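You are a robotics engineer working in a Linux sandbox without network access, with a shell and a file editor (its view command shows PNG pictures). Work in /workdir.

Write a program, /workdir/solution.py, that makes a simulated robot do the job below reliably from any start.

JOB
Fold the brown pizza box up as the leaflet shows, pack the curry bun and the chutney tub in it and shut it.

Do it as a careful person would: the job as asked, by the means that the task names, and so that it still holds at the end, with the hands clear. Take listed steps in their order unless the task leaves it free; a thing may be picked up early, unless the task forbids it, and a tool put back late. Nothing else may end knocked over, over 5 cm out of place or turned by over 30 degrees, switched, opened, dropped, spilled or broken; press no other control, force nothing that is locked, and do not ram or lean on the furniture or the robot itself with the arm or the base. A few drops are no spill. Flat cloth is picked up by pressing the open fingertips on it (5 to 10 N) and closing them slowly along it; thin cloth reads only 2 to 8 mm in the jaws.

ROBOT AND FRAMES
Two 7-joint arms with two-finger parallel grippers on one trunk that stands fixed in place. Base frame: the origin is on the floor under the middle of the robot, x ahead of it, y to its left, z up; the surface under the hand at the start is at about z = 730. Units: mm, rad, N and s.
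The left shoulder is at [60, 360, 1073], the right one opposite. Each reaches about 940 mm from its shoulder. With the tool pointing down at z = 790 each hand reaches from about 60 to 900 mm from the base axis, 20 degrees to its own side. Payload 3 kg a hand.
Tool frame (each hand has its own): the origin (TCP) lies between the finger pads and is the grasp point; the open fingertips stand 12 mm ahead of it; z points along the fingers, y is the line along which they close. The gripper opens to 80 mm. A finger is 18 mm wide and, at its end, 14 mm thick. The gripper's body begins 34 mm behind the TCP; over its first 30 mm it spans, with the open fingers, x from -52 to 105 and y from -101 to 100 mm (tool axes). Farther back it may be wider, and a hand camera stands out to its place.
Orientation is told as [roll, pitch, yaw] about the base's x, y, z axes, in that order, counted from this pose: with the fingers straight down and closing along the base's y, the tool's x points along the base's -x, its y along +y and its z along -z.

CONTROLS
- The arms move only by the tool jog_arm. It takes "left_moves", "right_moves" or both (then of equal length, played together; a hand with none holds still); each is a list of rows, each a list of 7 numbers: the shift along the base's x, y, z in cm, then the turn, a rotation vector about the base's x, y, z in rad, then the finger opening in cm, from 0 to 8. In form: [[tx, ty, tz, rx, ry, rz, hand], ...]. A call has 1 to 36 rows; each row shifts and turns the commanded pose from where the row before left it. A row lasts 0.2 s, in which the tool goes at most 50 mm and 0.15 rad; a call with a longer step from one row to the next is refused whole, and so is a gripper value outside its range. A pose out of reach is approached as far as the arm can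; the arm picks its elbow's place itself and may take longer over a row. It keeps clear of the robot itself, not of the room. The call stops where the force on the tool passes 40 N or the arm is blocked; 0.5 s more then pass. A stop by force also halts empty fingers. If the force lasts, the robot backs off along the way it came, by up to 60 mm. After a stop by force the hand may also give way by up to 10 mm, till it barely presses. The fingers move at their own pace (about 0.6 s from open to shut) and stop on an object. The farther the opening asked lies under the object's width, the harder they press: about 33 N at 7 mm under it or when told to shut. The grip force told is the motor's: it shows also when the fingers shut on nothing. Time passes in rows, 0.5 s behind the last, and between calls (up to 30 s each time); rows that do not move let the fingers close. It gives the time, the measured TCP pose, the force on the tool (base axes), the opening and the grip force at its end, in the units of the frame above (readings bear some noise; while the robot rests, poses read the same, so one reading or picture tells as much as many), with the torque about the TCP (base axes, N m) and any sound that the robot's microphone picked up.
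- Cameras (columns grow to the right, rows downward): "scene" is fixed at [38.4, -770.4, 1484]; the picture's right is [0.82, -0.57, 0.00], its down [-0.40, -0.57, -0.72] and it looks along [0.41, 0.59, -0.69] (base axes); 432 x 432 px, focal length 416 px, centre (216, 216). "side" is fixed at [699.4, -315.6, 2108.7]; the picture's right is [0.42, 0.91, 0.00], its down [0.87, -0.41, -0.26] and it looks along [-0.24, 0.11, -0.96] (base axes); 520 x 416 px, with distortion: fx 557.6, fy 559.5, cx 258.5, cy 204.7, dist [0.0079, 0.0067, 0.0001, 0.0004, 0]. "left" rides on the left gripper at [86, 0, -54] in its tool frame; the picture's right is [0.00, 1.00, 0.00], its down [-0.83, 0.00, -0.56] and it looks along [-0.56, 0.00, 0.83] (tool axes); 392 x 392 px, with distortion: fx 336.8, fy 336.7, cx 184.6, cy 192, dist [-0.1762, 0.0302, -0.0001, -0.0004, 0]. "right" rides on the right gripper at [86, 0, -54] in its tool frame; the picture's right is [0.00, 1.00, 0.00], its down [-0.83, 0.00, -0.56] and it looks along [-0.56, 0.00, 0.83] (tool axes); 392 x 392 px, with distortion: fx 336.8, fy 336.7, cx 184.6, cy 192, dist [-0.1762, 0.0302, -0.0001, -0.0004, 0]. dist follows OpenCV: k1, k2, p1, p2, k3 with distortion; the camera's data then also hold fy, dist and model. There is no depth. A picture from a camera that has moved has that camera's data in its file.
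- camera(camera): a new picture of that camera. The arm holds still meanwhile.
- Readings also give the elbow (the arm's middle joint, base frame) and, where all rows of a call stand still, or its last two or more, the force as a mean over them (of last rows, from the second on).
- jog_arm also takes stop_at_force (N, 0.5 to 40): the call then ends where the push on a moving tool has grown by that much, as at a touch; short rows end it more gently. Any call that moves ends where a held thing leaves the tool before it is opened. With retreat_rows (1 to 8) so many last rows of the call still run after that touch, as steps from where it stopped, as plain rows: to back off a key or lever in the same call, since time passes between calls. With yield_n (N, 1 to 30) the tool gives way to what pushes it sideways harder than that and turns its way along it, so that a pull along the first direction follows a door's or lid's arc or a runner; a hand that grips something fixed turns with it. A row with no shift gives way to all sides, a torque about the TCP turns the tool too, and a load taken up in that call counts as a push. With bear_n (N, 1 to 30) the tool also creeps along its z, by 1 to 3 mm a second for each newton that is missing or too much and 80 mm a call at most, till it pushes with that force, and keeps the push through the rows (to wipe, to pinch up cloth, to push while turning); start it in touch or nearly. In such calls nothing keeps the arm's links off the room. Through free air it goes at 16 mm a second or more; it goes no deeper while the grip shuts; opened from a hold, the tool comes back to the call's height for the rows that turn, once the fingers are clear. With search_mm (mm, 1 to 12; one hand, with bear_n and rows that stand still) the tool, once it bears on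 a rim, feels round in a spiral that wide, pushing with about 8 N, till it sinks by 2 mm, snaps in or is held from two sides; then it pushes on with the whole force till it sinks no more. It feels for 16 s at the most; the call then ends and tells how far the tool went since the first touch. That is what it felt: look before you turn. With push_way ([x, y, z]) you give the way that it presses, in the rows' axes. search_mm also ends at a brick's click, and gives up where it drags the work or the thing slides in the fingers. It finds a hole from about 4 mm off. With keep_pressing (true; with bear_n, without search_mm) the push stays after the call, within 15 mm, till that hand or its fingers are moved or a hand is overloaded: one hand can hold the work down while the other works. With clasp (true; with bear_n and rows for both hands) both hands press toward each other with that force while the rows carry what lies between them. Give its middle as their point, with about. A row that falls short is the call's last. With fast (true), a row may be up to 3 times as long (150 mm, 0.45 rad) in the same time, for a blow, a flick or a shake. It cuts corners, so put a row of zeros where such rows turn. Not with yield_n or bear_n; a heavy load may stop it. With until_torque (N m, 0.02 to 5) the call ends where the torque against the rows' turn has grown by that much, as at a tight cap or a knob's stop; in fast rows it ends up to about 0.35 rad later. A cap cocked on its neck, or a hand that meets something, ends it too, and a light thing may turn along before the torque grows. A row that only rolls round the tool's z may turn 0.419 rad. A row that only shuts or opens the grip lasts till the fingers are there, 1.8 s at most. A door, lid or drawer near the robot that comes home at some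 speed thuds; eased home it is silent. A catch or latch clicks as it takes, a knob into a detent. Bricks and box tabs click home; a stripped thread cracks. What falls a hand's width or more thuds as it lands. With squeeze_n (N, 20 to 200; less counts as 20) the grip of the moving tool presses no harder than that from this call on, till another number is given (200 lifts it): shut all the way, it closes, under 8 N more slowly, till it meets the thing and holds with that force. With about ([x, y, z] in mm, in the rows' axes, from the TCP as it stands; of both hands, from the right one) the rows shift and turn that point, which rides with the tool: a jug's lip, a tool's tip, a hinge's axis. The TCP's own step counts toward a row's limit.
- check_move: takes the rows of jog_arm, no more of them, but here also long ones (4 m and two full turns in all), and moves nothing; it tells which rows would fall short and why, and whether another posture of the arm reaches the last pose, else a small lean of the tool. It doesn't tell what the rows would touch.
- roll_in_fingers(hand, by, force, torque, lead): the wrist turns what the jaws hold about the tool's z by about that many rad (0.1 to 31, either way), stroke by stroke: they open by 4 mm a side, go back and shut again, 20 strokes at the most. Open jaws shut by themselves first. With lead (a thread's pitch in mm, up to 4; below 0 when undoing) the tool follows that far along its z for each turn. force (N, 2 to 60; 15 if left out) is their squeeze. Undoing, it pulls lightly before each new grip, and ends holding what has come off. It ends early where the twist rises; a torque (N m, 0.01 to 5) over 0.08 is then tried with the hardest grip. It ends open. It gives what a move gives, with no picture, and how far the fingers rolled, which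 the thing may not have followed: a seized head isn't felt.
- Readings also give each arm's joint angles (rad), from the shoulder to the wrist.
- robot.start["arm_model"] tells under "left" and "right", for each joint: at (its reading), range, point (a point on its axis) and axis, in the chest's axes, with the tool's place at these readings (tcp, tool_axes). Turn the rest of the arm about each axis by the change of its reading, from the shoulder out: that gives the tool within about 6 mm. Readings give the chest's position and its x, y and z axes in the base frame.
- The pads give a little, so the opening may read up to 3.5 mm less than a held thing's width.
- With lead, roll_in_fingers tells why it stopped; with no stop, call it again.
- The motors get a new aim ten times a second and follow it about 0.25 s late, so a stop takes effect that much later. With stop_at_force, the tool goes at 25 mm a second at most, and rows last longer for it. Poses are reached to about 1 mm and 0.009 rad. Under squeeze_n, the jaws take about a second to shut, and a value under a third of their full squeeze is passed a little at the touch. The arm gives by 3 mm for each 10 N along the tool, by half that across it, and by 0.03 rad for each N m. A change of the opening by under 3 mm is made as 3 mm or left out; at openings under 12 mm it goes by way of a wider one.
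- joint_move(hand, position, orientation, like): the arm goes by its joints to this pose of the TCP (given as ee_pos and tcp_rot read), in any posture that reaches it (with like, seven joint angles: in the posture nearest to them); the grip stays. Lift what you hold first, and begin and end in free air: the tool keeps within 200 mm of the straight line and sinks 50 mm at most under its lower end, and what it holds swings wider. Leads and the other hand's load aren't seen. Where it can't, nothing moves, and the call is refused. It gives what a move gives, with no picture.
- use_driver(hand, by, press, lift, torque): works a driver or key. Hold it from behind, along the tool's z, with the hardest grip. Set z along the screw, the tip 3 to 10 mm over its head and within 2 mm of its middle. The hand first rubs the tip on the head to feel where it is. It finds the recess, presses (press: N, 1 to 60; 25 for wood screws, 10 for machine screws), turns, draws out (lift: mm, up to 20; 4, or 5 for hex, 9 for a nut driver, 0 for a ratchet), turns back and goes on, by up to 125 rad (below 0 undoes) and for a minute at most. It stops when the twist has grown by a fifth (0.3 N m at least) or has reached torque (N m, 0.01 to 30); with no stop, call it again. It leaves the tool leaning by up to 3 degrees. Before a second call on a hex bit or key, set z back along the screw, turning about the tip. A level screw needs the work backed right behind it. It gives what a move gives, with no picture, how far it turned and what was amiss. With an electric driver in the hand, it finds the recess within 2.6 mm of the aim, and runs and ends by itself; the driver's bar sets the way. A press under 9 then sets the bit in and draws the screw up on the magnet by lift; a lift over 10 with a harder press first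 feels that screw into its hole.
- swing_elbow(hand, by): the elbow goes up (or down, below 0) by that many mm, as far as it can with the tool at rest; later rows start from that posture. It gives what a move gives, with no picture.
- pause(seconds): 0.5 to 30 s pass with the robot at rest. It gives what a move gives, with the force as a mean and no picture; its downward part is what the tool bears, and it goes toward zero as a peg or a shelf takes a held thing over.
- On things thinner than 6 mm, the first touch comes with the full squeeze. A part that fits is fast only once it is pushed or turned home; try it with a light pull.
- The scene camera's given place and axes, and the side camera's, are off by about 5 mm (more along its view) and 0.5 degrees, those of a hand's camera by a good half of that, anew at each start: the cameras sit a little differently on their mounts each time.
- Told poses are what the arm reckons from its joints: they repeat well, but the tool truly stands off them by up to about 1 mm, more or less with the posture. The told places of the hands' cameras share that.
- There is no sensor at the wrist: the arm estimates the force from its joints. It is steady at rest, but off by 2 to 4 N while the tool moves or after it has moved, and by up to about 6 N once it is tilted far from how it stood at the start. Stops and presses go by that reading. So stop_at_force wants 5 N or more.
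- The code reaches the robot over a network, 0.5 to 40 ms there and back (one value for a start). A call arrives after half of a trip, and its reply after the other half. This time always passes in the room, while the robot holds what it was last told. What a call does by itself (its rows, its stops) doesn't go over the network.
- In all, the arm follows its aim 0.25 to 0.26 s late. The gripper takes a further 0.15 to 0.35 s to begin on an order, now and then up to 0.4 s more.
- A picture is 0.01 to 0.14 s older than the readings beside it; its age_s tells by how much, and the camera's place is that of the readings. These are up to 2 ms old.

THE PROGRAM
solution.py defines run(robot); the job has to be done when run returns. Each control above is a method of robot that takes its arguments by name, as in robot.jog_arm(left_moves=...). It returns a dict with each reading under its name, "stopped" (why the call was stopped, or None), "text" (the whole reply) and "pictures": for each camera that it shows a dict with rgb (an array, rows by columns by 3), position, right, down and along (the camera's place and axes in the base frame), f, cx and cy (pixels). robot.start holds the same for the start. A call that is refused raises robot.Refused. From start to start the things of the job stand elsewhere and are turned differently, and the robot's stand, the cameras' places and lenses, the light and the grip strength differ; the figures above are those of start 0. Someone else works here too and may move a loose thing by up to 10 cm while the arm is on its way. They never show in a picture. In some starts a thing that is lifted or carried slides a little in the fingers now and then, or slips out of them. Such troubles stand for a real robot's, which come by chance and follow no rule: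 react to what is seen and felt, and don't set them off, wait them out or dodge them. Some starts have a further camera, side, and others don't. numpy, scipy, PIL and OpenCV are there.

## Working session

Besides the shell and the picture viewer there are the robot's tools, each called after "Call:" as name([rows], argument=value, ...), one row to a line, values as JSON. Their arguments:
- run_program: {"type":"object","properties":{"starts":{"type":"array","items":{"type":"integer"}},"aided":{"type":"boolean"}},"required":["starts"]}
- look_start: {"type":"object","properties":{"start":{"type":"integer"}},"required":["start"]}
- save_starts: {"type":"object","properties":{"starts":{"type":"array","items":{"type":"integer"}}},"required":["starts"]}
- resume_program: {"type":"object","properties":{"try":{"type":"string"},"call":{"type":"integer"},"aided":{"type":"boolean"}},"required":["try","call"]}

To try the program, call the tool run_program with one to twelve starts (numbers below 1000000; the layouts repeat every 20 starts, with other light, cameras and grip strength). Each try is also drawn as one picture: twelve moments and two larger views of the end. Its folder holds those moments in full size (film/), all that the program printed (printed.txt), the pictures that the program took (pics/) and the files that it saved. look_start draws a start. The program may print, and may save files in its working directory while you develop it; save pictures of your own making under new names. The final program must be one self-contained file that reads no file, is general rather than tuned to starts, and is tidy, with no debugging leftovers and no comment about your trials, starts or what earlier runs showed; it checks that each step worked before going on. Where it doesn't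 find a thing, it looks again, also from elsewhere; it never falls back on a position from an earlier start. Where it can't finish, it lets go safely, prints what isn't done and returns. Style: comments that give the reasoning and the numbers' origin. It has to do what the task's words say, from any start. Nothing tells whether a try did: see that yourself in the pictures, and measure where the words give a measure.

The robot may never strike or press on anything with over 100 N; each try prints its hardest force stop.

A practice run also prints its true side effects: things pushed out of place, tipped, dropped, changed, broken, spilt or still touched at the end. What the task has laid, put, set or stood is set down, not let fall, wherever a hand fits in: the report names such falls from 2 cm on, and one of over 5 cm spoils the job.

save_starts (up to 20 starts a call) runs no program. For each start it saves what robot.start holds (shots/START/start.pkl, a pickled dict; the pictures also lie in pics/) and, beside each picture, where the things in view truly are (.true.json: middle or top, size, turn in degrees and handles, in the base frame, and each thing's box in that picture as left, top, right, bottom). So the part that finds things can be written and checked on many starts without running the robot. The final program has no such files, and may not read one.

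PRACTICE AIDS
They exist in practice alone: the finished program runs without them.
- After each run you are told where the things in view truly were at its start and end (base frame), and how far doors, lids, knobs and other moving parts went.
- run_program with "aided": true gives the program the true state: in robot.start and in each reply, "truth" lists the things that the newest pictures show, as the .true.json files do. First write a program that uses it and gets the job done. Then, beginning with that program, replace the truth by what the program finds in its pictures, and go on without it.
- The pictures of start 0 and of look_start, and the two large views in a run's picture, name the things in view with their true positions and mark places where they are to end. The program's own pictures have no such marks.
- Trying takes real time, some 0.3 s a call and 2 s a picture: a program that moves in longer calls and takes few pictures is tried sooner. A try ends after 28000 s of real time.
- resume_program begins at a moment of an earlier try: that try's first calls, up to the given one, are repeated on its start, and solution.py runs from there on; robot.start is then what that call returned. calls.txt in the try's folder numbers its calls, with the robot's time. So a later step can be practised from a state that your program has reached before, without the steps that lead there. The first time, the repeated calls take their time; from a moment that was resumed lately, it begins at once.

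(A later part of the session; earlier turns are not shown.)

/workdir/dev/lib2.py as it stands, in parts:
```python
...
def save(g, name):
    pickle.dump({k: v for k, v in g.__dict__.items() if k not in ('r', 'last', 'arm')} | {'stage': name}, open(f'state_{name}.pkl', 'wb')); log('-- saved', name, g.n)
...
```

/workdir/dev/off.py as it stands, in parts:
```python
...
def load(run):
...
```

```bash
cd /workdir && cat src/a_head.py src/b_box.py src/d_hands.py
```

```text
"""Folds the pizza box from its flat blank, packs the curry bun and the chutney tub in it and shuts it.

Seeing: the blank is modelled as hinged panels. Its place and the angle of each crease are fitted to the outline of
the card in the hand cameras' pictures, before a hand comes down on it and after each fold.

Folding: one hand presses the card onto the table while a finger of the other takes a panel up by its cut edge, gets
under it and bends it well past square, since a crease springs back. The tray is made first: sides, ears, front wall,
inner wall. Wings and flap are creased next, because they can only be held against the table while the lid still lies
flat. Then the back wall goes up, the food goes in, and the lid comes down with wings and flap inside the walls.

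Each step checks its result. One that fails lets go, looks for the box anew and is tried again.

Units are mm, N and degrees. The sizes of box and food are measured ones; waypoints follow from them and from the
fingers' size, with a few mm of clearance. Forces stay under the 40 N at which the robot stops a move.
"""
import contextlib
import math

import cv2
import numpy as np
from scipy.optimize import least_squares
from scipy.spatial.transform import Rotation

TABLE_Z = 730.0        # told by the task
TIP_AHEAD = 12.0       # the fingertips stand this far ahead of the TCP
OPEN = 80.0            # widest opening of the jaws
NARROW = 14.0          # fingers that are shut tight jar the arm when they are pushed sideways
FINGER_THICK = 14.0    # along the closing line
FINGER_WIDE = 18.0     # across it
LEFT, RIGHT = 'left', 'right'
OTHER = {LEFT: RIGHT, RIGHT: LEFT}


class Failed(Exception):
    """A step did not come off."""


class Lost(Failed):
    """A move was stopped for a lost load. Any light touch of both fingers that ends is told so."""


def check(condition, trouble):
    if not condition:
        raise Failed(trouble)


def cos_sin(degrees):
    return math.cos(math.radians(degrees)), math.sin(math.radians(degrees))


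def turn_x(degrees):
    c, s = cos_sin(degrees)
    return np.array([[1, 0, 0], [0, c, -s], [0, s, c]])


def turn_y(degrees):
    c, s = cos_sin(degrees)
    return np.array([[c, 0, s], [0, 1, 0], [-s, 0, c]])


def turn_z(degrees):
    c, s = cos_sin(degrees)
    return np.array([[c, -s, 0], [s, c, 0], [0, 0, 1]])


def vec(*numbers):
    return np.array(numbers, float)


def unit(vectors):
    return vectors / np.linalg.norm(vectors, axis=-1, keepdims=True)


# Tool axes with the fingers straight down. Turned by a quarter, with its camera toward its own
# shoulder's side, a hand takes only 52 mm of room toward the other one, and its jaws close along u.
DOWN = np.diag([-1.0, 1.0, -1.0])
ACROSS = {LEFT: turn_z(-90) @ DOWN, RIGHT: turn_z(90) @ DOWN}


def leaning(hand, degrees):
    """The hand across, with its wrist tipped away from the other arm."""
    return turn_x(degrees if hand == RIGHT else -degrees) @ ACROSS[hand]


# --------------------------------------------------------------------------------------- the box
# Box frame: the origin is on the table under the middle of the base, v points to the front wall,
# u to the side that is farther from the robot, w up. Sizes are measured on the flat blank.

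CARD = 3.0                      # thickness; the creases turn about the middle of it
BASE_U, BASE_V = 86.4, 91.6     # creases round the base
SIDE_V, SIDE_DEEP = 88.0, 43.4  # half length and depth of a side; the ears hang on its ends
TOP_V, FRONT_EDGE_V = 134.7, 183.0      # crease of the wall top; free edge of the inner wall
LID_V, FLAP_V = -134.6, -307.5  # creases at the two ends of the lid
WING_U, WING_DEEP = 81.8, 35.2
SHOULDER_V, SHOULDER_DEEP, SHOULDER_SLANT = -161.0, 30.8, 0.55      # where a finger meets a wing's slanted edge
FLAP_DEEP = 34.7
WALL_TOP = 46.6                 # height of the folded front wall
FAR, NEAR = 1, -1               # sign of u
FRONT, BACK = 1, -1             # sign of v
# Angles of the tray's creases with the inner wall locked.
LOCKED = {'front wall': 90, 'wall top': 82, 'inner wall': 98, ('side', FAR): 88, ('side', NEAR): 88,
          ('ear', FAR, FRONT): 90, ('ear', NEAR, FRONT): 90}
# The same if locking fails: the inner wall has sprung out again; it was never bent over; the front wall lies low.
UNLOCKED = [dict(zip(LOCKED, angles)) for angles in (
    (46, 47, 54, 72, 72, 73, 73), (46, 14, 0, 68, 68, 65, 65), (18, 14, 0, 68, 68, 55, 55))]


class Panel:
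    """A flat convex piece of the blank. Its first two corners lie on the crease to its parent."""

    def __init__(self, parent, corners):
        self.parent = parent
        corners = np.array(corners, float)
        edges = np.roll(corners, -1, axis=0) - corners
        normals = unit(edges) @ [[0, -1], [1, 0]]
        normals *= np.sign((corners[0] - corners.mean(axis=0)) @ normals[0])
        self.corners, self.normals, self.limits = corners, normals, (corners * normals).sum(axis=1)
        self.pivot = vec(*corners[0], CARD / 2)
        self.axis = np.cross([*-normals[0], 0], [0, 0, 1])
        spots = [(corner + edge * part, normal)     # one each 3 mm round the rim
                 for corner, edge, normal, length in zip(corners, edges, normals, np.linalg.norm(edges, axis=1))
                 for part in np.arange(2.5, length - 2, 3) / length]
        self.rim, self.outward = (np.array(column) for column in zip(*spots))


def _panels():
    """The blank's pieces by name, each after its parent."""
    def strip(u0, v0, u1, v1):
        return [(-u0, v0), (u0, v0), (u1, v1), (-u1, v1)]

    panels = {'base': Panel(None, strip(BASE_U, -BASE_V, BASE_U, BASE_V)),
              'front wall': Panel('base', strip(87.8, BASE_V, 87.8, TOP_V)),
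              'wall top': Panel('front wall', strip(85.5, TOP_V, 85.5, 141.6)),
              'inner wall': Panel('wall top', strip(84.3, 141.6, 81.4, FRONT_EDGE_V)),
              'back wall': Panel('base', strip(87.8, -BASE_V, 87.8, LID_V)),
              'lid': Panel('back wall', strip(82.4, LID_V, 82.4, FLAP_V)),
              'flap': Panel('lid', strip(77.2, FLAP_V, 65.2, FLAP_V - FLAP_DEEP))}
    side, wing = BASE_U + SIDE_DEEP, WING_U + WING_DEEP
    for sign in (FAR, NEAR):
        def mirrored(*corners):
            return [(sign * u, v) for u, v in corners]

        panels['side', sign] = Panel('base', mirrored(
            (BASE_U, -SIDE_V), (BASE_U, SIDE_V), (side, SIDE_V), (side, -SIDE_V)))
        panels['tab', sign] = Panel('inner wall', mirrored(
            (32, FRONT_EDGE_V), (64, FRONT_EDGE_V), (63, 185.9), (33, 185.9)))
        panels['wing', sign] = Panel('lid', mirrored(
            (WING_U, -301.6), (WING_U, -139.8), (94.5, -144.9), (105, -156), (wing, -178), (wing, -287.2)))
        for end, tip in ((FRONT, 144.7), (BACK, 138.6)):
            panels['ear', sign, end] = Panel(('side', sign), mirrored(
                (89.3, end * SIDE_V), (127.8, end * SIDE_V), (127.8, end * (tip - 20)), (117.8, end * tip),
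                (89.3, end * tip)))
    return panels


PANELS = _panels()


class Box:
    """Where the box lies ('x', 'y', 'yaw') and how far each panel is folded up, in degrees."""

    PLACE = ('x', 'y', 'yaw')

    def __init__(self, values=()):
        self.values = {**dict.fromkeys((*self.PLACE, *PANELS), 0.0), **dict(values)}

    def __getitem__(self, name):
        return self.values[name]

    def but(self, changes):
        return Box({**self.values, **dict(changes)})

    @property
    def place(self):
        return vec(*(self[name] for name in self.PLACE))

    def frames(self):
        """For each panel the turn and shift that take it from the flat blank to the base frame."""
        frames = {'base': (turn_z(self['yaw']), vec(self['x'], self['y'], TABLE_Z))}
        for name, panel in PANELS.items():
            if panel.parent:
                turn, shift = frames[panel.parent]
                fold = cv2.Rodrigues(panel.axis * math.radians(self[name]))[0]
                frames[name] = turn @ fold, shift + turn @ (panel.pivot - fold @ panel.pivot)
        return frames

    def faces(self, eye):
        """For each panel: its frame, the eye in that frame and the height of the face seen from there."""
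        for name, (turn, shift) in self.frames().items():
            own_eye = turn.T @ (eye - shift)
            yield name, turn, shift, own_eye, CARD * (own_eye[2] > CARD / 2)

    def covers(self, eye, rays):
        """Which of the rays meet a face of the card."""
        hit = np.zeros(len(rays), bool)
        for name, turn, _, own_eye, height in self.faces(eye):
            own_rays = rays @ turn
            reach = (height - own_eye[2]) / (own_rays[:, 2] + 1e-12)
            spots = own_eye[:2] + reach[:, None] * own_rays[:, :2]
            hit |= (reach > 0) & (spots @ PANELS[name].normals.T <= PANELS[name].limits).all(axis=1)
        return hit


# ---------------------------------------------------------------------------------------- moving

class Hands:
    """Moves the hands. Places are those of the fingertips' middle, in the frame last set."""

    # Joint angles. With the elbows swung out the hands can work 100 mm apart, else only 200.
    POSTURE = {LEFT: vec(-0.68, 0.28, 1.32, 2.34, -0.4, 0.78, -0.65),
               RIGHT: vec(1.3, -0.88, -1.4, 2.55, -1.02, 1.1, -0.95)}
    # How far the right elbow swings out: in that posture, and less once the hands work farther apart.
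    FULL_SWING, HALF_SWING, LEAST_SWING = 245, 175, 70
    ELBOW_ARM = 290         # radius of the elbow's swing
    SHOULDER = {LEFT: vec(60, 360), RIGHT: vec(60, -360)}
    REACH = 795             # from the shoulder, level, with the fingers down on the table
    ROWS_A_CALL = 36
    ROW_TURN = 0.13         # rad, under the 0.15 allowed

    def __init__(self, robot):
        self.robot = robot
        self.reading = robot.start
        self.aim = {hand: self.pose(hand) for hand in (LEFT, RIGHT)}
        self.grip = {LEFT: OPEN, RIGHT: OPEN}
        self.swing = self.FULL_SWING
        self.clicks = 0
        self.set_frame(0, 0, 0)

    def set_frame(self, x, y, yaw):
        self.origin, self.axes = vec(x, y, TABLE_Z), turn_z(yaw)

    def pose(self, hand):
        """Measured TCP and tool axes in the base frame."""
        turn = Rotation.from_euler('xyz', self.reading[hand + '_tcp_rot']).as_matrix()
        return vec(*self.reading[hand + '_ee_pos']), turn @ DOWN

    def _tip_of(self, tcp, tool):
        return self.axes.T @ (tcp + TIP_AHEAD * tool[:, 2] - self.origin)

    def tip(self, hand):
        return self._tip_of(*self.pose(hand))

    def aimed_tip(self, hand):
        return self._tip_of(*self.aim[hand])

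    def aimed_tool(self, hand):
        return self.axes.T @ self.aim[hand][1]

    def force(self, hand):
        return self.axes.T @ vec(*self.reading[hand + '_contact_force'])

    def opening(self, hand):
        return self.reading[hand + '_opening']

    def grip_force(self, hand):
        return self.reading[hand + '_grip_force']

    def reachable(self, hand, tip, easy=False):
        """The nearest place at that height which the arm reaches with the fingers down; if easy, without drawing its
        elbow in. The higher the hand, the sooner the arm meets the body: the limits are measured with check_move."""
        away = (self.origin + self.axes @ vec(*tip))[:2] - self.SHOULDER[hand]
        distance = np.linalg.norm(away)
        least = np.interp(tip[2], (10, 45, 75, 170), (290, 335, 340, 345) if easy else (245, 277, 305, 320))
        return vec(*tip) + self.axes.T @ vec(*unit(away), 0) * (np.clip(distance, least, self.REACH) - distance)

    def _placed(self, tip, tool):
        tool = self.axes @ tool
        return self.origin + self.axes @ vec(*tip) - TIP_AHEAD * tool[:, 2], tool

    def _rows(self, hand, stops, tool, grip, step, least=1):
        """Rows through the stops: each a place, or a pair of a place and tool axes. grip may be one for each."""
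        tool = self.aimed_tool(hand) if tool is None else tool
        grip = self.grip[hand] if grip is None else grip
        rows, (tcp, axes) = [], self.aim[hand]
        for stop, opening in zip(stops, np.broadcast_to(grip, len(stops))):
            to_tcp, to_axes = self._placed(*stop) if len(stop) == 2 else self._placed(stop, tool)
            shift, turn = to_tcp - tcp, Rotation.from_matrix(to_axes @ axes.T).as_rotvec()
            count = max(least, math.ceil(np.linalg.norm(shift) / step), math.ceil(np.linalg.norm(turn) / self.ROW_TURN))
            rows += [[float(n) for n in (*shift / count / 10, *turn / count, opening / 10)]] * count
            tcp, axes = to_tcp, to_axes
        return rows

    def _play(self, rows, **options):
        """Runs each hand's rows. Fails where the robot stops them, or ends over 6 mm short for want of reach."""
        length = max(map(len, rows.values()))
        rows = {hand: own + [[0.0] * 6 + own[-1][6:]] * (length - len(own)) for hand, own in rows.items()}
        for first in range(0, length, self.ROWS_A_CALL):
            part = {hand: own[first:first + self.ROWS_A_CALL] for hand, own in rows.items()}
            self.reading = self.robot.jog_arm(**{hand + '_moves': own for hand, own in part.items()}, **options)
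            self.clicks += self.reading['text'].count('click')
            for hand, own in part.items():
                tcp, axes = self.aim[hand]
                for row in own:
                    tcp, axes = tcp + 10 * vec(*row[:3]), Rotation.from_rotvec(row[3:6]).as_matrix() @ axes
                self.aim[hand], self.grip[hand] = (tcp, axes), 10 * own[-1][6]
            short = [f'{key}: {text}' for key, text in self.reading.items() if 'out of reach' in key]
            if self.reading['stopped'] or short and max(map(self._off_aim, part)) > 6:
                self.aim = {hand: self.pose(hand) for hand in self.aim}
                trouble = self.reading['stopped'] or short[0]
                raise (Lost if 'left the tool' in trouble else Failed)(trouble)

    def _off_aim(self, hand):
        """How many mm the hand stands off its aim, at the TCP or 100 mm from it."""
        (tcp, axes), (aimed_tcp, aimed_axes) = self.pose(hand), self.aim[hand]
        return max(np.linalg.norm(tcp - aimed_tcp), 100 * np.abs(axes - aimed_axes).max())

    def go(self, hand, *stops, tool=None, grip=None, step=40, **options):
        """Through the stops, at most step mm a row."""
        self._play({hand: self._rows(hand, stops, tool, grip, step)}, **options)

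    def fly(self, hand, *stops, loaded=False, **options):
        """A move in free air, which can be made over again after a false alarm. The arm settles about 1 mm off its
        aim; taking the measured pose as the aim makes the next move correct that."""
        for _ in range(4):
            arrived = False
            with contextlib.suppress(Lost):
                self.go(hand, *stops, **options)
                self.aim[hand], arrived = self.pose(hand), True
            check(not loaded or self.holds(hand), 'it has slipped out of the jaws')
            if arrived:
                return
        raise Failed('the move is stopped again and again')

    def fly_together(self, stops, grip=OPEN, step=40, **options):
        """Each hand to its stop, in step with the other, so that they keep their distance on the way."""
        count = max(len(self._rows(hand, [stop], None, grip, step)) for hand, stop in stops.items())
        self._play({hand: self._rows(hand, [stop], None, grip, step, count) for hand, stop in stops.items()}, **options)
        self.aim.update({hand: self.pose(hand) for hand in stops})

    def shift(self, hand, *by, **options):
        self.go(hand, self.aimed_tip(hand) + by, **options)

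    def jaws(self, hand, grip, rows=3, **options):
        """The jaws go on to their opening even where the call is stopped for a lost load."""
        with contextlib.suppress(Lost):
            self.go(hand, *[self.aimed_tip(hand)] * rows, grip=grip, **options)

    def holds(self, hand):
        """Empty jaws read under 0.3 N. The reading is noisy, so a low one is taken again."""
        for _ in range(4):
            if self.grip_force(hand) > 0.5:
                return True
            self.wait(0.5)
        return False

    def press(self, hand, force, enough=lambda: False):
        """From a light touch, bears down till the hand pushes with that force. Gives the force reached."""
        for _ in range(4):
            missing = force - self.force(hand)[2]
            if missing > 2 and not enough():
                self.shift(hand, 0, 0, -missing / 3.3, step=2)      # the arm gives 3 mm or more for 10 N
        return self.force(hand)[2]

    def touch_down(self, hand):
        """Lowers the hand slowly till it meets something; gives the fingertips' height there."""
        with contextlib.suppress(Failed):
            self.shift(hand, 0, 0, -4 - self.tip(hand)[2], step=2.5, stop_at_force=6)
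        return self.tip(hand)[2]

    def wait(self, seconds):
        self.reading = self.robot.pause(seconds=seconds)

    def elbow_swing(self, hand):
        """How far the elbow stands outward of the upright plane through shoulder and hand."""
        x, y = unit(self.pose(hand)[0][:2] - self.SHOULDER[hand])
        outward = (y, -x) if hand == RIGHT else (-y, x)
        return (vec(*self.reading[hand + '_elbow'][:2]) - self.SHOULDER[hand]) @ outward

    def cramped(self):
        """An arm draws its elbow in when the hand comes close to the body, and may stay so, in the other arm's way."""
        return self.elbow_swing(LEFT) < 0 or self.elbow_swing(RIGHT) < self.swing - 50

    def limit_swing(self):
        """The right elbow drifts outward with the moves, and is lifted back: the cameras do not see what stands in the
        room on that side."""
        if self.elbow_swing(RIGHT) > self.swing + 10:
            rise = math.sqrt(max(self.ELBOW_ARM ** 2 - self.elbow_swing(RIGHT) ** 2, 100 ** 2))
            wanted_rise = math.sqrt(self.ELBOW_ARM ** 2 - self.swing ** 2)
            self.reading = self.robot.swing_elbow(hand=RIGHT, by=wanted_rise - rise)
            self.aim[RIGHT] = self.pose(RIGHT)

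    def take_posture(self, hand, tip, tool):
        """In stages of 0.6 rad a joint at most, so that the hand does not swing wide on the way."""
        tcp, axes = self._placed(tip, tool)
        angles = Rotation.from_matrix(axes @ DOWN.T).as_euler('xyz')
        joints = vec(*self.reading[hand + '_joint angles'])
        stages = math.ceil(np.abs(self.POSTURE[hand] - joints).max() / 0.6)
        for like in np.linspace(joints, self.POSTURE[hand], stages + 1)[1:]:
            self.reading = self.robot.joint_move(hand=hand, position=tcp.tolist(), orientation=angles.tolist(),
                                                 like=like.tolist())
            self.aim[hand] = self.pose(hand)
            if self.reading['stopped']:
                raise Failed(self.reading['stopped'])
```

```bash
cd /workdir && ls start0 start0/pics pics pv | head -60; ls runs | tail -30; cat dev/devjob.py dev/wrap.py
```

```text
pv

pics:

start0:
pics

start0/pics:
000_left.json
000_left.png
000_right.json
000_right.png
000_scene.json
000_scene.png
000_side.json
000_side.png
100_start103
100_start104
100_start105
100_start106
100_start107
100_start108
100_start109
100_start110
100_start111
101_start109
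102_start109
103_start102
103_start103
104_start109
105_start112
105_start113
105_start114
105_start115
105_start116
105_start117
105_start118
105_start119
105_start120
105_start121
105_start122
105_start123
106_start119
107_start119
108_start119
109_start109


_TN = {'left side':('side',1),'right side':('side',-1),'left front ear':('ear',1,1),'right front ear':('ear',-1,1),'left back ear':('ear',1,-1),'right back ear':('ear',-1,-1),'front wall':'front wall','wall top':'wall top','inner wall':'inner wall','back wall':'back wall','lid':'lid','left lid wing':('wing',1),'right lid wing':('wing',-1),'lid flap':'flap'}
_SN = {v: _SHORT[k] for k, v in _TN.items()}
_fit_box = fit_box
def fit_box(*a, **k):
    r = _fit_box(*a, **k); DevJob.share = r[1]; return r
class DevJob(Job):
    def true_box(s):
        T = s.robot.truth; b = T.get('brown pizza box')
        if b: return Box({'x': b['centre'][0], 'y': b['centre'][1], 'yaw': (b['yaw'] + 360) % 360 - 180., **{v: float(T['brown pizza box ' + k]['now']) for k, v in _TN.items() if 'brown pizza box ' + k in T}})
    def fit(s, box, pictures, changed=None):
        changed = changed or {}; t0 = _time.process_time(); err = None
        s.robot.fits.append({'n': s.robot.n, 'count': len(pictures), 'box': dict(box.values), 'changed': changed, 'cams': {h: (c.gains, c.offset.copy()) for h, c in s.cameras.items()}})
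        try: Job.fit(s, box, pictures, changed)
        except Failed as e: err = e
        s.report(changed, t0)
        if TRUST and s.true_box():
            T = s.true_box(); s.believe(T.but({k: 0.0 for k in PANELS if abs(T[k]) < 2.5 and not box[k]}))
        elif err: raise err
    def report(s, changed=(), t0=None):
        T = s.true_box(); out = '    fit %.2f' % DevJob.share + (' %.1fs' % (_time.process_time() - t0) if t0 else '')
        if T:
            d = s.box.place - T.place; out += ' err(%.1f %.1f %.1f)' % (*(turn_z(-T['yaw'])[:2, :2] @ d[:2]), d[2])
            out += ''.join(' %s %.0f/%.0f' % (_SN[k], s.box[k], T[k]) for k in _SN if k in changed or abs(s.box[k] - T[k]) > 6)
        else: out += ' at(%.1f %.1f %.1f)' % tuple(s.box.place) + ''.join(' %s %.0f' % (_SN[k], s.box[k]) for k in changed)
        log(out)
    def survey(s):
        Job.survey(s); s.report(); log('    spot', s.free_spot((170, 220), 9999), s.free_spot((152, 137), 775), 'edge', s.room[1], {t.name: p for t, p in s.last_seen.items()}, [c.offset * [1, 1, 1, 57, 57, 57] for c in s.cameras.values()])
    def attempt(s, name, step):
        if s.skip:
            s.skip = name != STATE['name']; return True
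        if s.stop: return False
        log('==', name, 't=%.0f' % s.hands.reading['time'], 'elbows', [np.array(s.hands.reading[h + '_elbow']).round() for h in (LEFT, RIGHT)])
        def logged():
            try: step()
            except Exception as e: log('!!', name, repr(e)[:300]); raise
        ok = Job.attempt(s, name, logged)
        st = {'name': name, 'n': s.robot.n, 'box': s.box.values, 'held': s.held, 'seen': {t.name: p for t, p in s.last_seen.items()}, 'cams': {h: c.__dict__ for h, c in s.cameras.items()},
              'hands': {k: v for k, v in s.hands.__dict__.items() if k not in ('robot', 'reading')}, 'reading': {k: v for k, v in s.hands.reading.items() if k not in ('pictures', 'truth', 'arm_model')}, 'spy': s.robot.seen,
              'extra': {k: v for k, v in s.__dict__.items() if k not in ('robot', 'hands', 'cameras', 'box', 'held', 'last_seen', 'skip', 'stop')}}
        _pickle.dump(st, open('state_%s.pkl' % name.replace(' ', '_'), 'wb'))
        s.stop = bool(UNTIL and UNTIL in name)
        return ok
def run(robot):
    global STATE
    if robot.start['time'] < 1: STATE = None
    spy = Spy(robot); job = DevJob(spy); spy.hands = job.hands; job.skip = bool(STATE); job.stop = False; spy.fits = []
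    if TRIES: job.TRIES = TRIES
    if STATE:
        spy.n = STATE['n']; spy.seen = STATE['spy']; job.box = Box(STATE['box']); job.held = STATE['held']; job.last_seen = {t: STATE['seen'][t.name] for t in (BUN, TUB)}
        job.hands.__dict__.update(STATE["hands"]); job.hands.reading = STATE['reading']; job.__dict__.update(STATE['extra'])
        for h, c in STATE['cams'].items(): job.cameras[h].__dict__.update(c)
    try: job.work()
    except Exception: log(_tb.format_exc()); raise
    finally:
        spy.dump(); _pickle.dump(spy.fits, open('fits.pkl', 'wb'))


# ---- development harness (never part of the final program)
import pickle as _pickle, base64 as _b64, traceback as _tb, time as _time
np.set_printoptions(precision=1, suppress=True, linewidth=200)
_LOG = open('log.txt', 'w', buffering=1)
def log(*a): print(*a, file=_LOG)
_SHORT = {'left side':'Ls','right side':'Rs','left front ear':'Lfe','right front ear':'Rfe','left back ear':'Lbe','right back ear':'Rbe','front wall':'fw','wall top':'wt','inner wall':'iw','back wall':'bw','lid':'lid','left lid wing':'Lw','right lid wing':'Rw','lid flap':'fl'}
class Spy:
    """Passes calls on, and logs each with the truth if there is any."""
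    def __init__(s, robot, n=0):
        s._r = robot; s.start = robot.start; s.Refused = robot.Refused; s.n = n; s.seen = {}; s.hands = None; s.shots = []; s.truth = {}; s.t0 = _time.time(); s.low = -540
    def __getattr__(s, name):
        def call(**kw):
            import sys
            s.n += 1
            f = sys._getframe(1); who = []
            while f:
                n = f.f_code.co_name
                if not n.startswith(('_', '<')) and n not in ('go', 'fly', 'shift', 'jaws', 'fly_together', 'run', 'call'): who.append(n)
                f = f.f_back
            try: r = getattr(s._r, name)(**kw)
            except Exception as e:
                log(f'[{s.n}] {name} REFUSED {e}'); raise
            s.note(name, kw, r, who[0] if who else '')
            return r
        return call
    def note(s, name, kw, r, who):
        out = f'[{s.n}] {who}'
        H = s.hands
        if name == 'camera':
            s.shots.append({'n': s.n, 'cam': kw['camera'], 'pic': r['pictures'][kw['camera']], 'truth': r.get('truth'), 'reading': {k: v for k, v in H.reading.items() if k not in ('pictures', 'truth', 'text', 'arm_model')}})
            out += ' cam ' + kw['camera']
        elif H is not None and 'left_ee_pos' in r:
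            old = H.reading; H.reading = r
            for h in (LEFT, RIGHT):
                if h + '_moves' in kw or kw.get('hand') == h or np.linalg.norm(H.force(h)) > 9:
                    out += ' %s(%.1f %.1f %.1f) F(%.0f %.0f %.0f)' % (h[0].upper(), *H.tip(h), *H.force(h))
                    if r[h + '_grip_force'] > 0.8 and r[h + '_opening'] > 1: out += ' g%.1f/%.1fN' % (r[h + '_opening'], r[h + '_grip_force'])
            H.reading = old
        if 'right_elbow' in r and r['right_elbow'][1] < s.low - 15: s.low = r['right_elbow'][1]; out += ' ELBOW %.0f' % s.low
        if r.get('truth'): s.truth.update({t['name']: t for t in r['truth']})
        for k, v in _SHORT.items():
            t = s.truth.get('brown pizza box ' + k)
            if t and abs(t['now'] - s.seen.get(v, 0)) > 2.2: s.seen[v] = t['now']; out += f" {v}={t['now']:.0f}"
        for k, v in (('brown pizza box', 'box'), ('curry bun', 'bun'), ('chutney tub', 'tub'), ('serving board', 'board'), ('pizza box leaflet', 'leaf')):
            t = s.truth.get(k)
            if t:
                now = np.array(t['centre'] + [(t['yaw'] + (360 if v == 'box' else 180)) % 360 - 180, t['tilt']])
                if v not in s.seen or np.abs(now - s.seen[v]).max() > 1.5: s.seen[v] = now; out += ' %s<%.0f %.0f %.0f %.0f/%.0f>' % (v, *now)
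        if r.get('stopped'): out += ' STOP ' + r['stopped'][:110]
        for k in r:
            if 'out of reach' in k: out += ' SHORT ' + r[k][:110]
        for l in r.get('text', '').split('\n'):
            if l and not l.startswith(('left', 'right', 'chest', 'time', 'stop')) and name != 'camera': out += ' | ' + l[:80]
        log(out)
    def dump(s):
        for d in s.shots: d['pic'] = dict(d['pic']); d['pic']['rgb'] = cv2.imencode('.png', np.asarray(d['pic']['rgb']))[1].tobytes()
        _pickle.dump(s.shots, open('shots.pkl', 'wb'))
        log('real time %.0f s' % (_time.time() - s.t0))
```

View /workdir/start0/pics/000_scene.png

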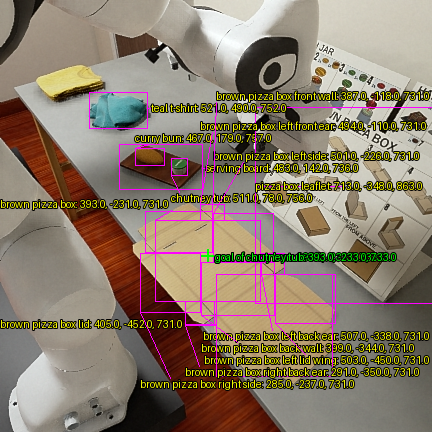

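```bash
cd /workdir && grep -rl leaflet --include=*.json shots start0 | head -3; ls tmp/*.png; ls runs | head -20; python3 - <<'E'
import json,glob
f=sorted(glob.glob('shots/*/pics/*scene*.true.json')+glob.glob('shots/*/*scene*.true.json'))
print(len(f), f[:2])
d=json.load(open(f[0]))
for t in (d if isinstance(d,list) else d.get('things',d)): print(json.dumps(t)[:400])
E
```

```text
shots/3/pics/000_side.true.json
shots/3/pics/000_scene.true.json
shots/3/pics/000_right.true.json
tmp/a.png
tmp/b.png
tmp/ov.png
tmp/r020.png
tmp/r022.png
tmp/s0.png
tmp/scenes0.png
tmp/scenes1.png
002_start0
003_start0
004_start4
005_start4
006_start4
007_start4
008_start4
009_start4
010_start4
011_start4
012_start4
013_start4
014_start4
015_start4
016_start4
017_start4
018_start4
019_start4
020_start4
021_start4
20 ['shots/0/pics/000_scene.true.json', 'shots/1/pics/000_scene.true.json']
{"name": "brown pizza box", "centre": [393.0, -231.0, 731.0], "size": [173.0, 183.0, 3.0], "yaw": -177.0, "tilt": 0, "foot_top_z": [730.0, 733.0], "box": [155, 220, 260, 301]}
{"name": "curry bun", "centre": [467.0, 179.0, 757.0], "size": [52.0, 101.0, 30.0], "yaw": 24.0, "tilt": 0, "foot_top_z": [742.0, 772.0], "box": [135, 148, 164, 165]}
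{"name": "brown pizza box inside", "top": [393.0, -233.0, 733.0], "size": [146.0, 146.0], "yaw": -177.0}
{"name": "chutney tub", "centre": [511.0, 78.0, 756.0], "size": [47.0, 47.0, 29.0], "yaw": 24.0, "tilt": 0, "foot_top_z": [742.0, 771.0], "box": [171, 158, 187, 175]}
{"name": "serving board", "centre": [483.0, 142.0, 736.0], "size": [120.0, 220.0, 12.0], "yaw": 24.0, "tilt": 0, "foot_top_z": [730.0, 742.0], "box": [119, 144, 202, 189]}
{"name": "brown pizza box left back ear", "centre": [507.0, -338.0, 731.0], "handles": [[499.0, -357.0, 731.0]], "moves": "turns", "axis": [-1.0, -0.05, 0.0], "pivot": [506.0, -314.0, 731.0], "now": 0.0, "shut_open": [90.0, 0.0], "box": [261, 253, 284, 274]}
{"name": "pizza box leaflet", "centre": [713.0, -348.0, 863.0], "size": [420.0, 193.0, 265.0], "yaw": -89.0, "tilt": 0, "foot_top_z": [730.0, 995.0], "box": [255, 107, 432, 303]}
{"name": "brown pizza box left side", "centre": [501.0, -226.0, 731.0], "moves": "turns", "axis": [0.05, -1.0, 0.0], "pivot": [479.0, -227.0, 731.0], "now": 0.0, "shut_open": [90.0, 0.0], "box": [213, 213, 273, 261]}
{"name": "brown pizza box back wall", "centre": [399.0, -344.0, 731.0], "moves": "turns", "axis": [-1.0, -0.05, 0.0], "pivot": [398.0, -323.0, 731.0], "now": -0.0, "shut_open": [90.0, 0.0], "box": [201, 262, 274, 315]}
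{"name": "brown pizza box left lid wing", "centre": [503.0, -450.0, 731.0], "handles": [[514.0, -459.0, 731.0]], "moves": "turns", "axis": [0.05, -1.0, 0.0], "pivot": [487.0, -448.0, 731.0], "now": 0.0, "shut_open": [90.0, 0.0], "box": [275, 274, 335, 323]}
{"name": "brown pizza box lid", "centre": [405.0, -452.0, 731.0], "moves": "turns", "axis": [-1.0, -0.05, 0.0], "pivot": [400.0, -366.0, 731.0], "now": 0.0, "shut_open": [90.0, 0.0], "box": [216, 274, 332, 376]}
{"name": "brown pizza box left front ear", "centre": [494.0, -110.0, 731.0], "handles": [[485.0, -90.0, 731.0]], "moves": "turns", "axis": [1.0, 0.05, 0.0], "pivot": [497.0, -137.0, 731.0], "now": -0.0, "shut_open": [90.0, 0.0], "box": [200, 204, 224, 220]}
{"name": "brown pizza box right back ear", "centre": [291.0, -350.0, 731.0], "handles": [[296.0, -367.0, 731.0]], "moves": "turns", "axis": [-1.0, -0.05, 0.0], "pivot": [289.0, -325.0, 731.0], "now": 0.0, "shut_open": [90.0, 0.0], "box": [185, 301, 214, 325]}
{"name": "teal t-shirt", "centre": [521.0, 490.0, 752.0], "corners": [[411.0, 472.0, 745.0], [525.0, 395.0, 746.0], [628.0, 522.0, 740.0], [466.0, 607.0, 735.0]], "top_z": 795.0, "own_corners": [[471.0, 467.0, 733.0], [526.0, 496.0, 732.0], [554.0, 428.0, 731.0], [478.0, 605.0, 731.0]], "lies_open": 0.22, "neck": [567.0, 525.0, 732.0], "box": [89, 92, 147, 128]}
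{"name": "brown pizza box front wall", "centre": [387.0, -118.0, 731.0], "moves": "turns", "axis": [1.0, 0.05, 0.0], "pivot": [388.0, -140.0, 731.0], "now": -0.0, "shut_open": [90.0, 0.0], "box": [145, 211, 212, 252]}
{"name": "brown pizza box right side", "centre": [285.0, -237.0, 731.0], "moves": "turns", "axis": [-0.05, 1.0, 0.0], "pivot": [307.0, -236.0, 731.0], "now": 0.0, "shut_open": [90.0, 0.0], "box": [140, 253, 200, 312]}
```

```bash
cd /workdir && ls runs/002_start0 runs/002_start0/pics runs/003_start0/pics | head -70; ls -la tmp/*.png
```

```text
runs/002_start0:
calls.txt
film
film.png
pics
printed.txt
solution.py

runs/002_start0/pics:
000_left.json
000_left.png
000_right.json
000_right.png
000_scene.json
000_scene.png
000_side.json
000_side.png
002_right.json
002_right.png
004_right.json
004_right.png
006_right.json
006_right.png
009_right.json
009_right.png
011_right.json
011_right.png
013_right.json
013_right.png
015_right.json
015_right.png
018_right.json
018_right.png
020_right.json
020_right.png
022_right.json
022_right.png

runs/003_start0/pics:
000_left.json
000_left.png
000_right.json
000_right.png
000_scene.json
000_scene.png
000_side.json
000_side.png
005_left.json
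005_left.png
010_left.json
010_left.png
011_scene.json
011_scene.png
038_scene.json
038_scene.png
-rw-r--r-- 1 agent agent 1227162 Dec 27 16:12 tmp/a.png
-rw-r--r-- 1 agent agent  853661 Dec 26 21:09 tmp/b.png
-rw-r--r-- 1 agent agent 1945227 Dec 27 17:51 tmp/ov.png
-rw-r--r-- 1 agent agent  815251 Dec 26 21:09 tmp/r020.png
-rw-r--r-- 1 agent agent  858205 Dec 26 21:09 tmp/r022.png
-rw-r--r-- 1 agent agent 1528770 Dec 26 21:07 tmp/s0.png
-rw-r--r-- 1 agent agent 2990732 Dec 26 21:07 tmp/scenes0.png
-rw-r--r-- 1 agent agent 2783354 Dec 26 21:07 tmp/scenes1.png
```

View /workdir/tmp/b.png

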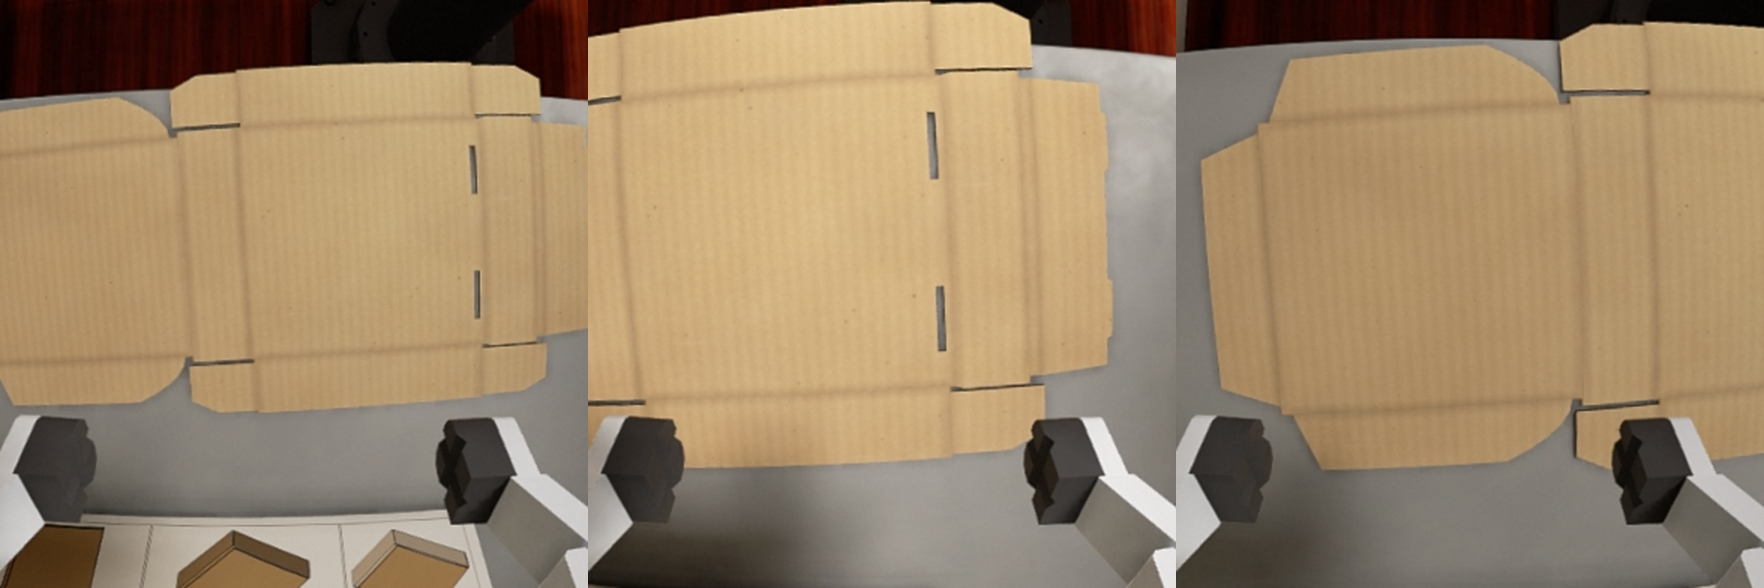

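View /workdir/tmp/r022.png

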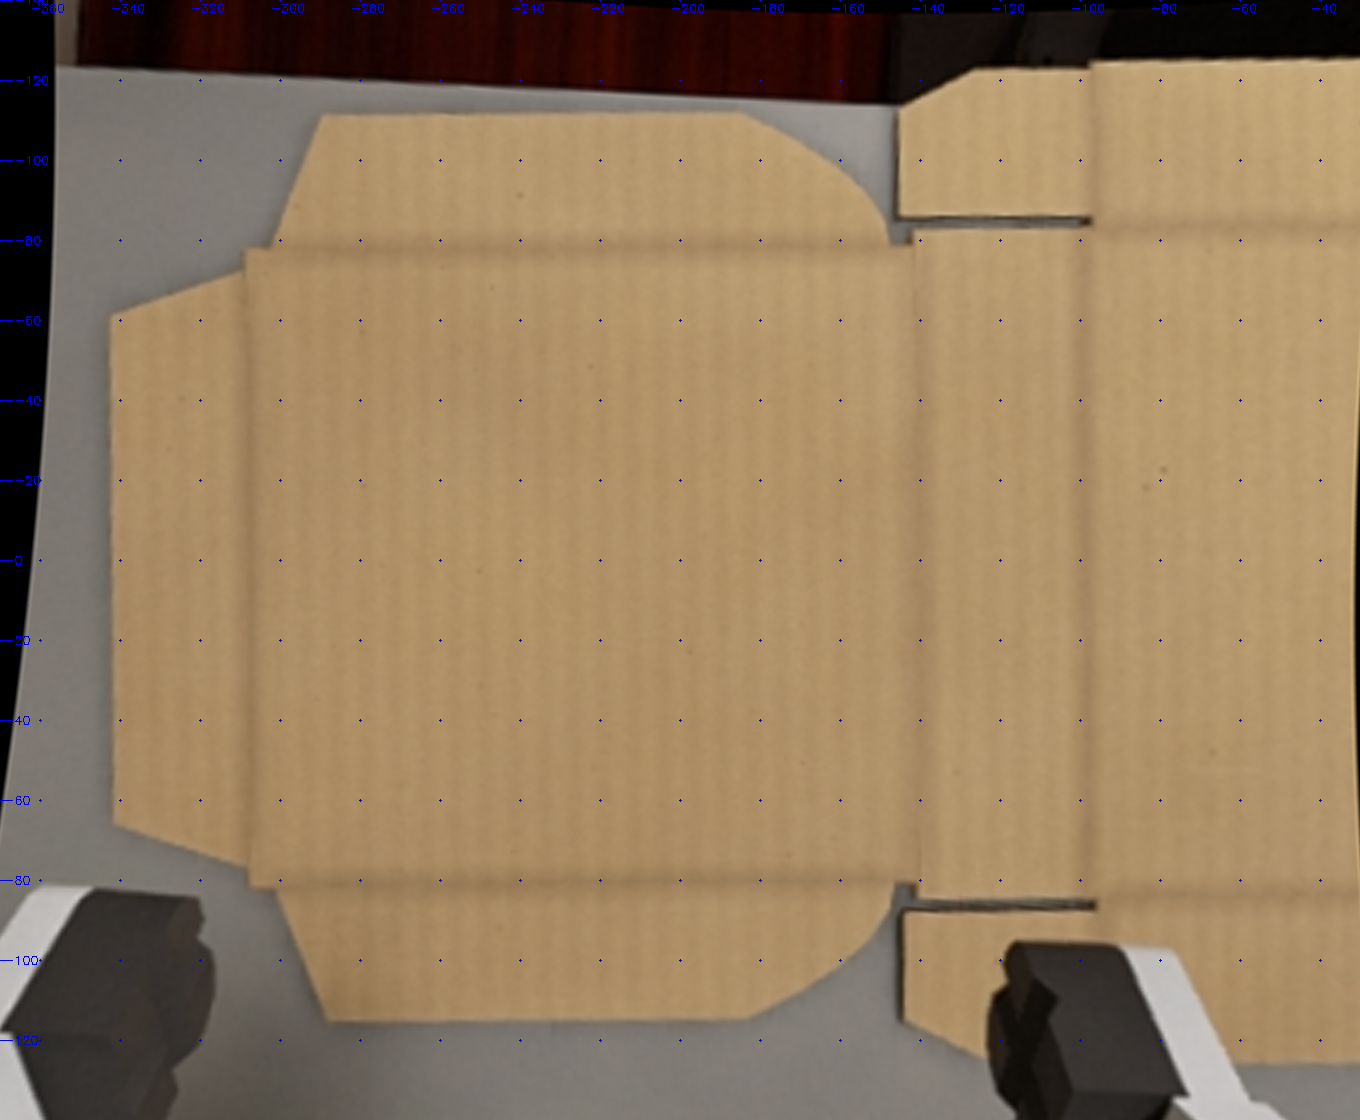

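```bash
cd /workdir && python3 - <<'E'
from PIL import Image
fs=['002','004','006','009','011','013']
ims=[Image.open(f'runs/002_start0/pics/{f}_right.png').resize((588,588),Image.LANCZOS) for f in fs]
m=Image.new('RGB',(588*3,588*2))
for i,im in enumerate(ims): m.paste(im,((i%3)*588,(i//3)*588))
m.save('tmp/leaf.png')
E
```

```text
(no output)
```

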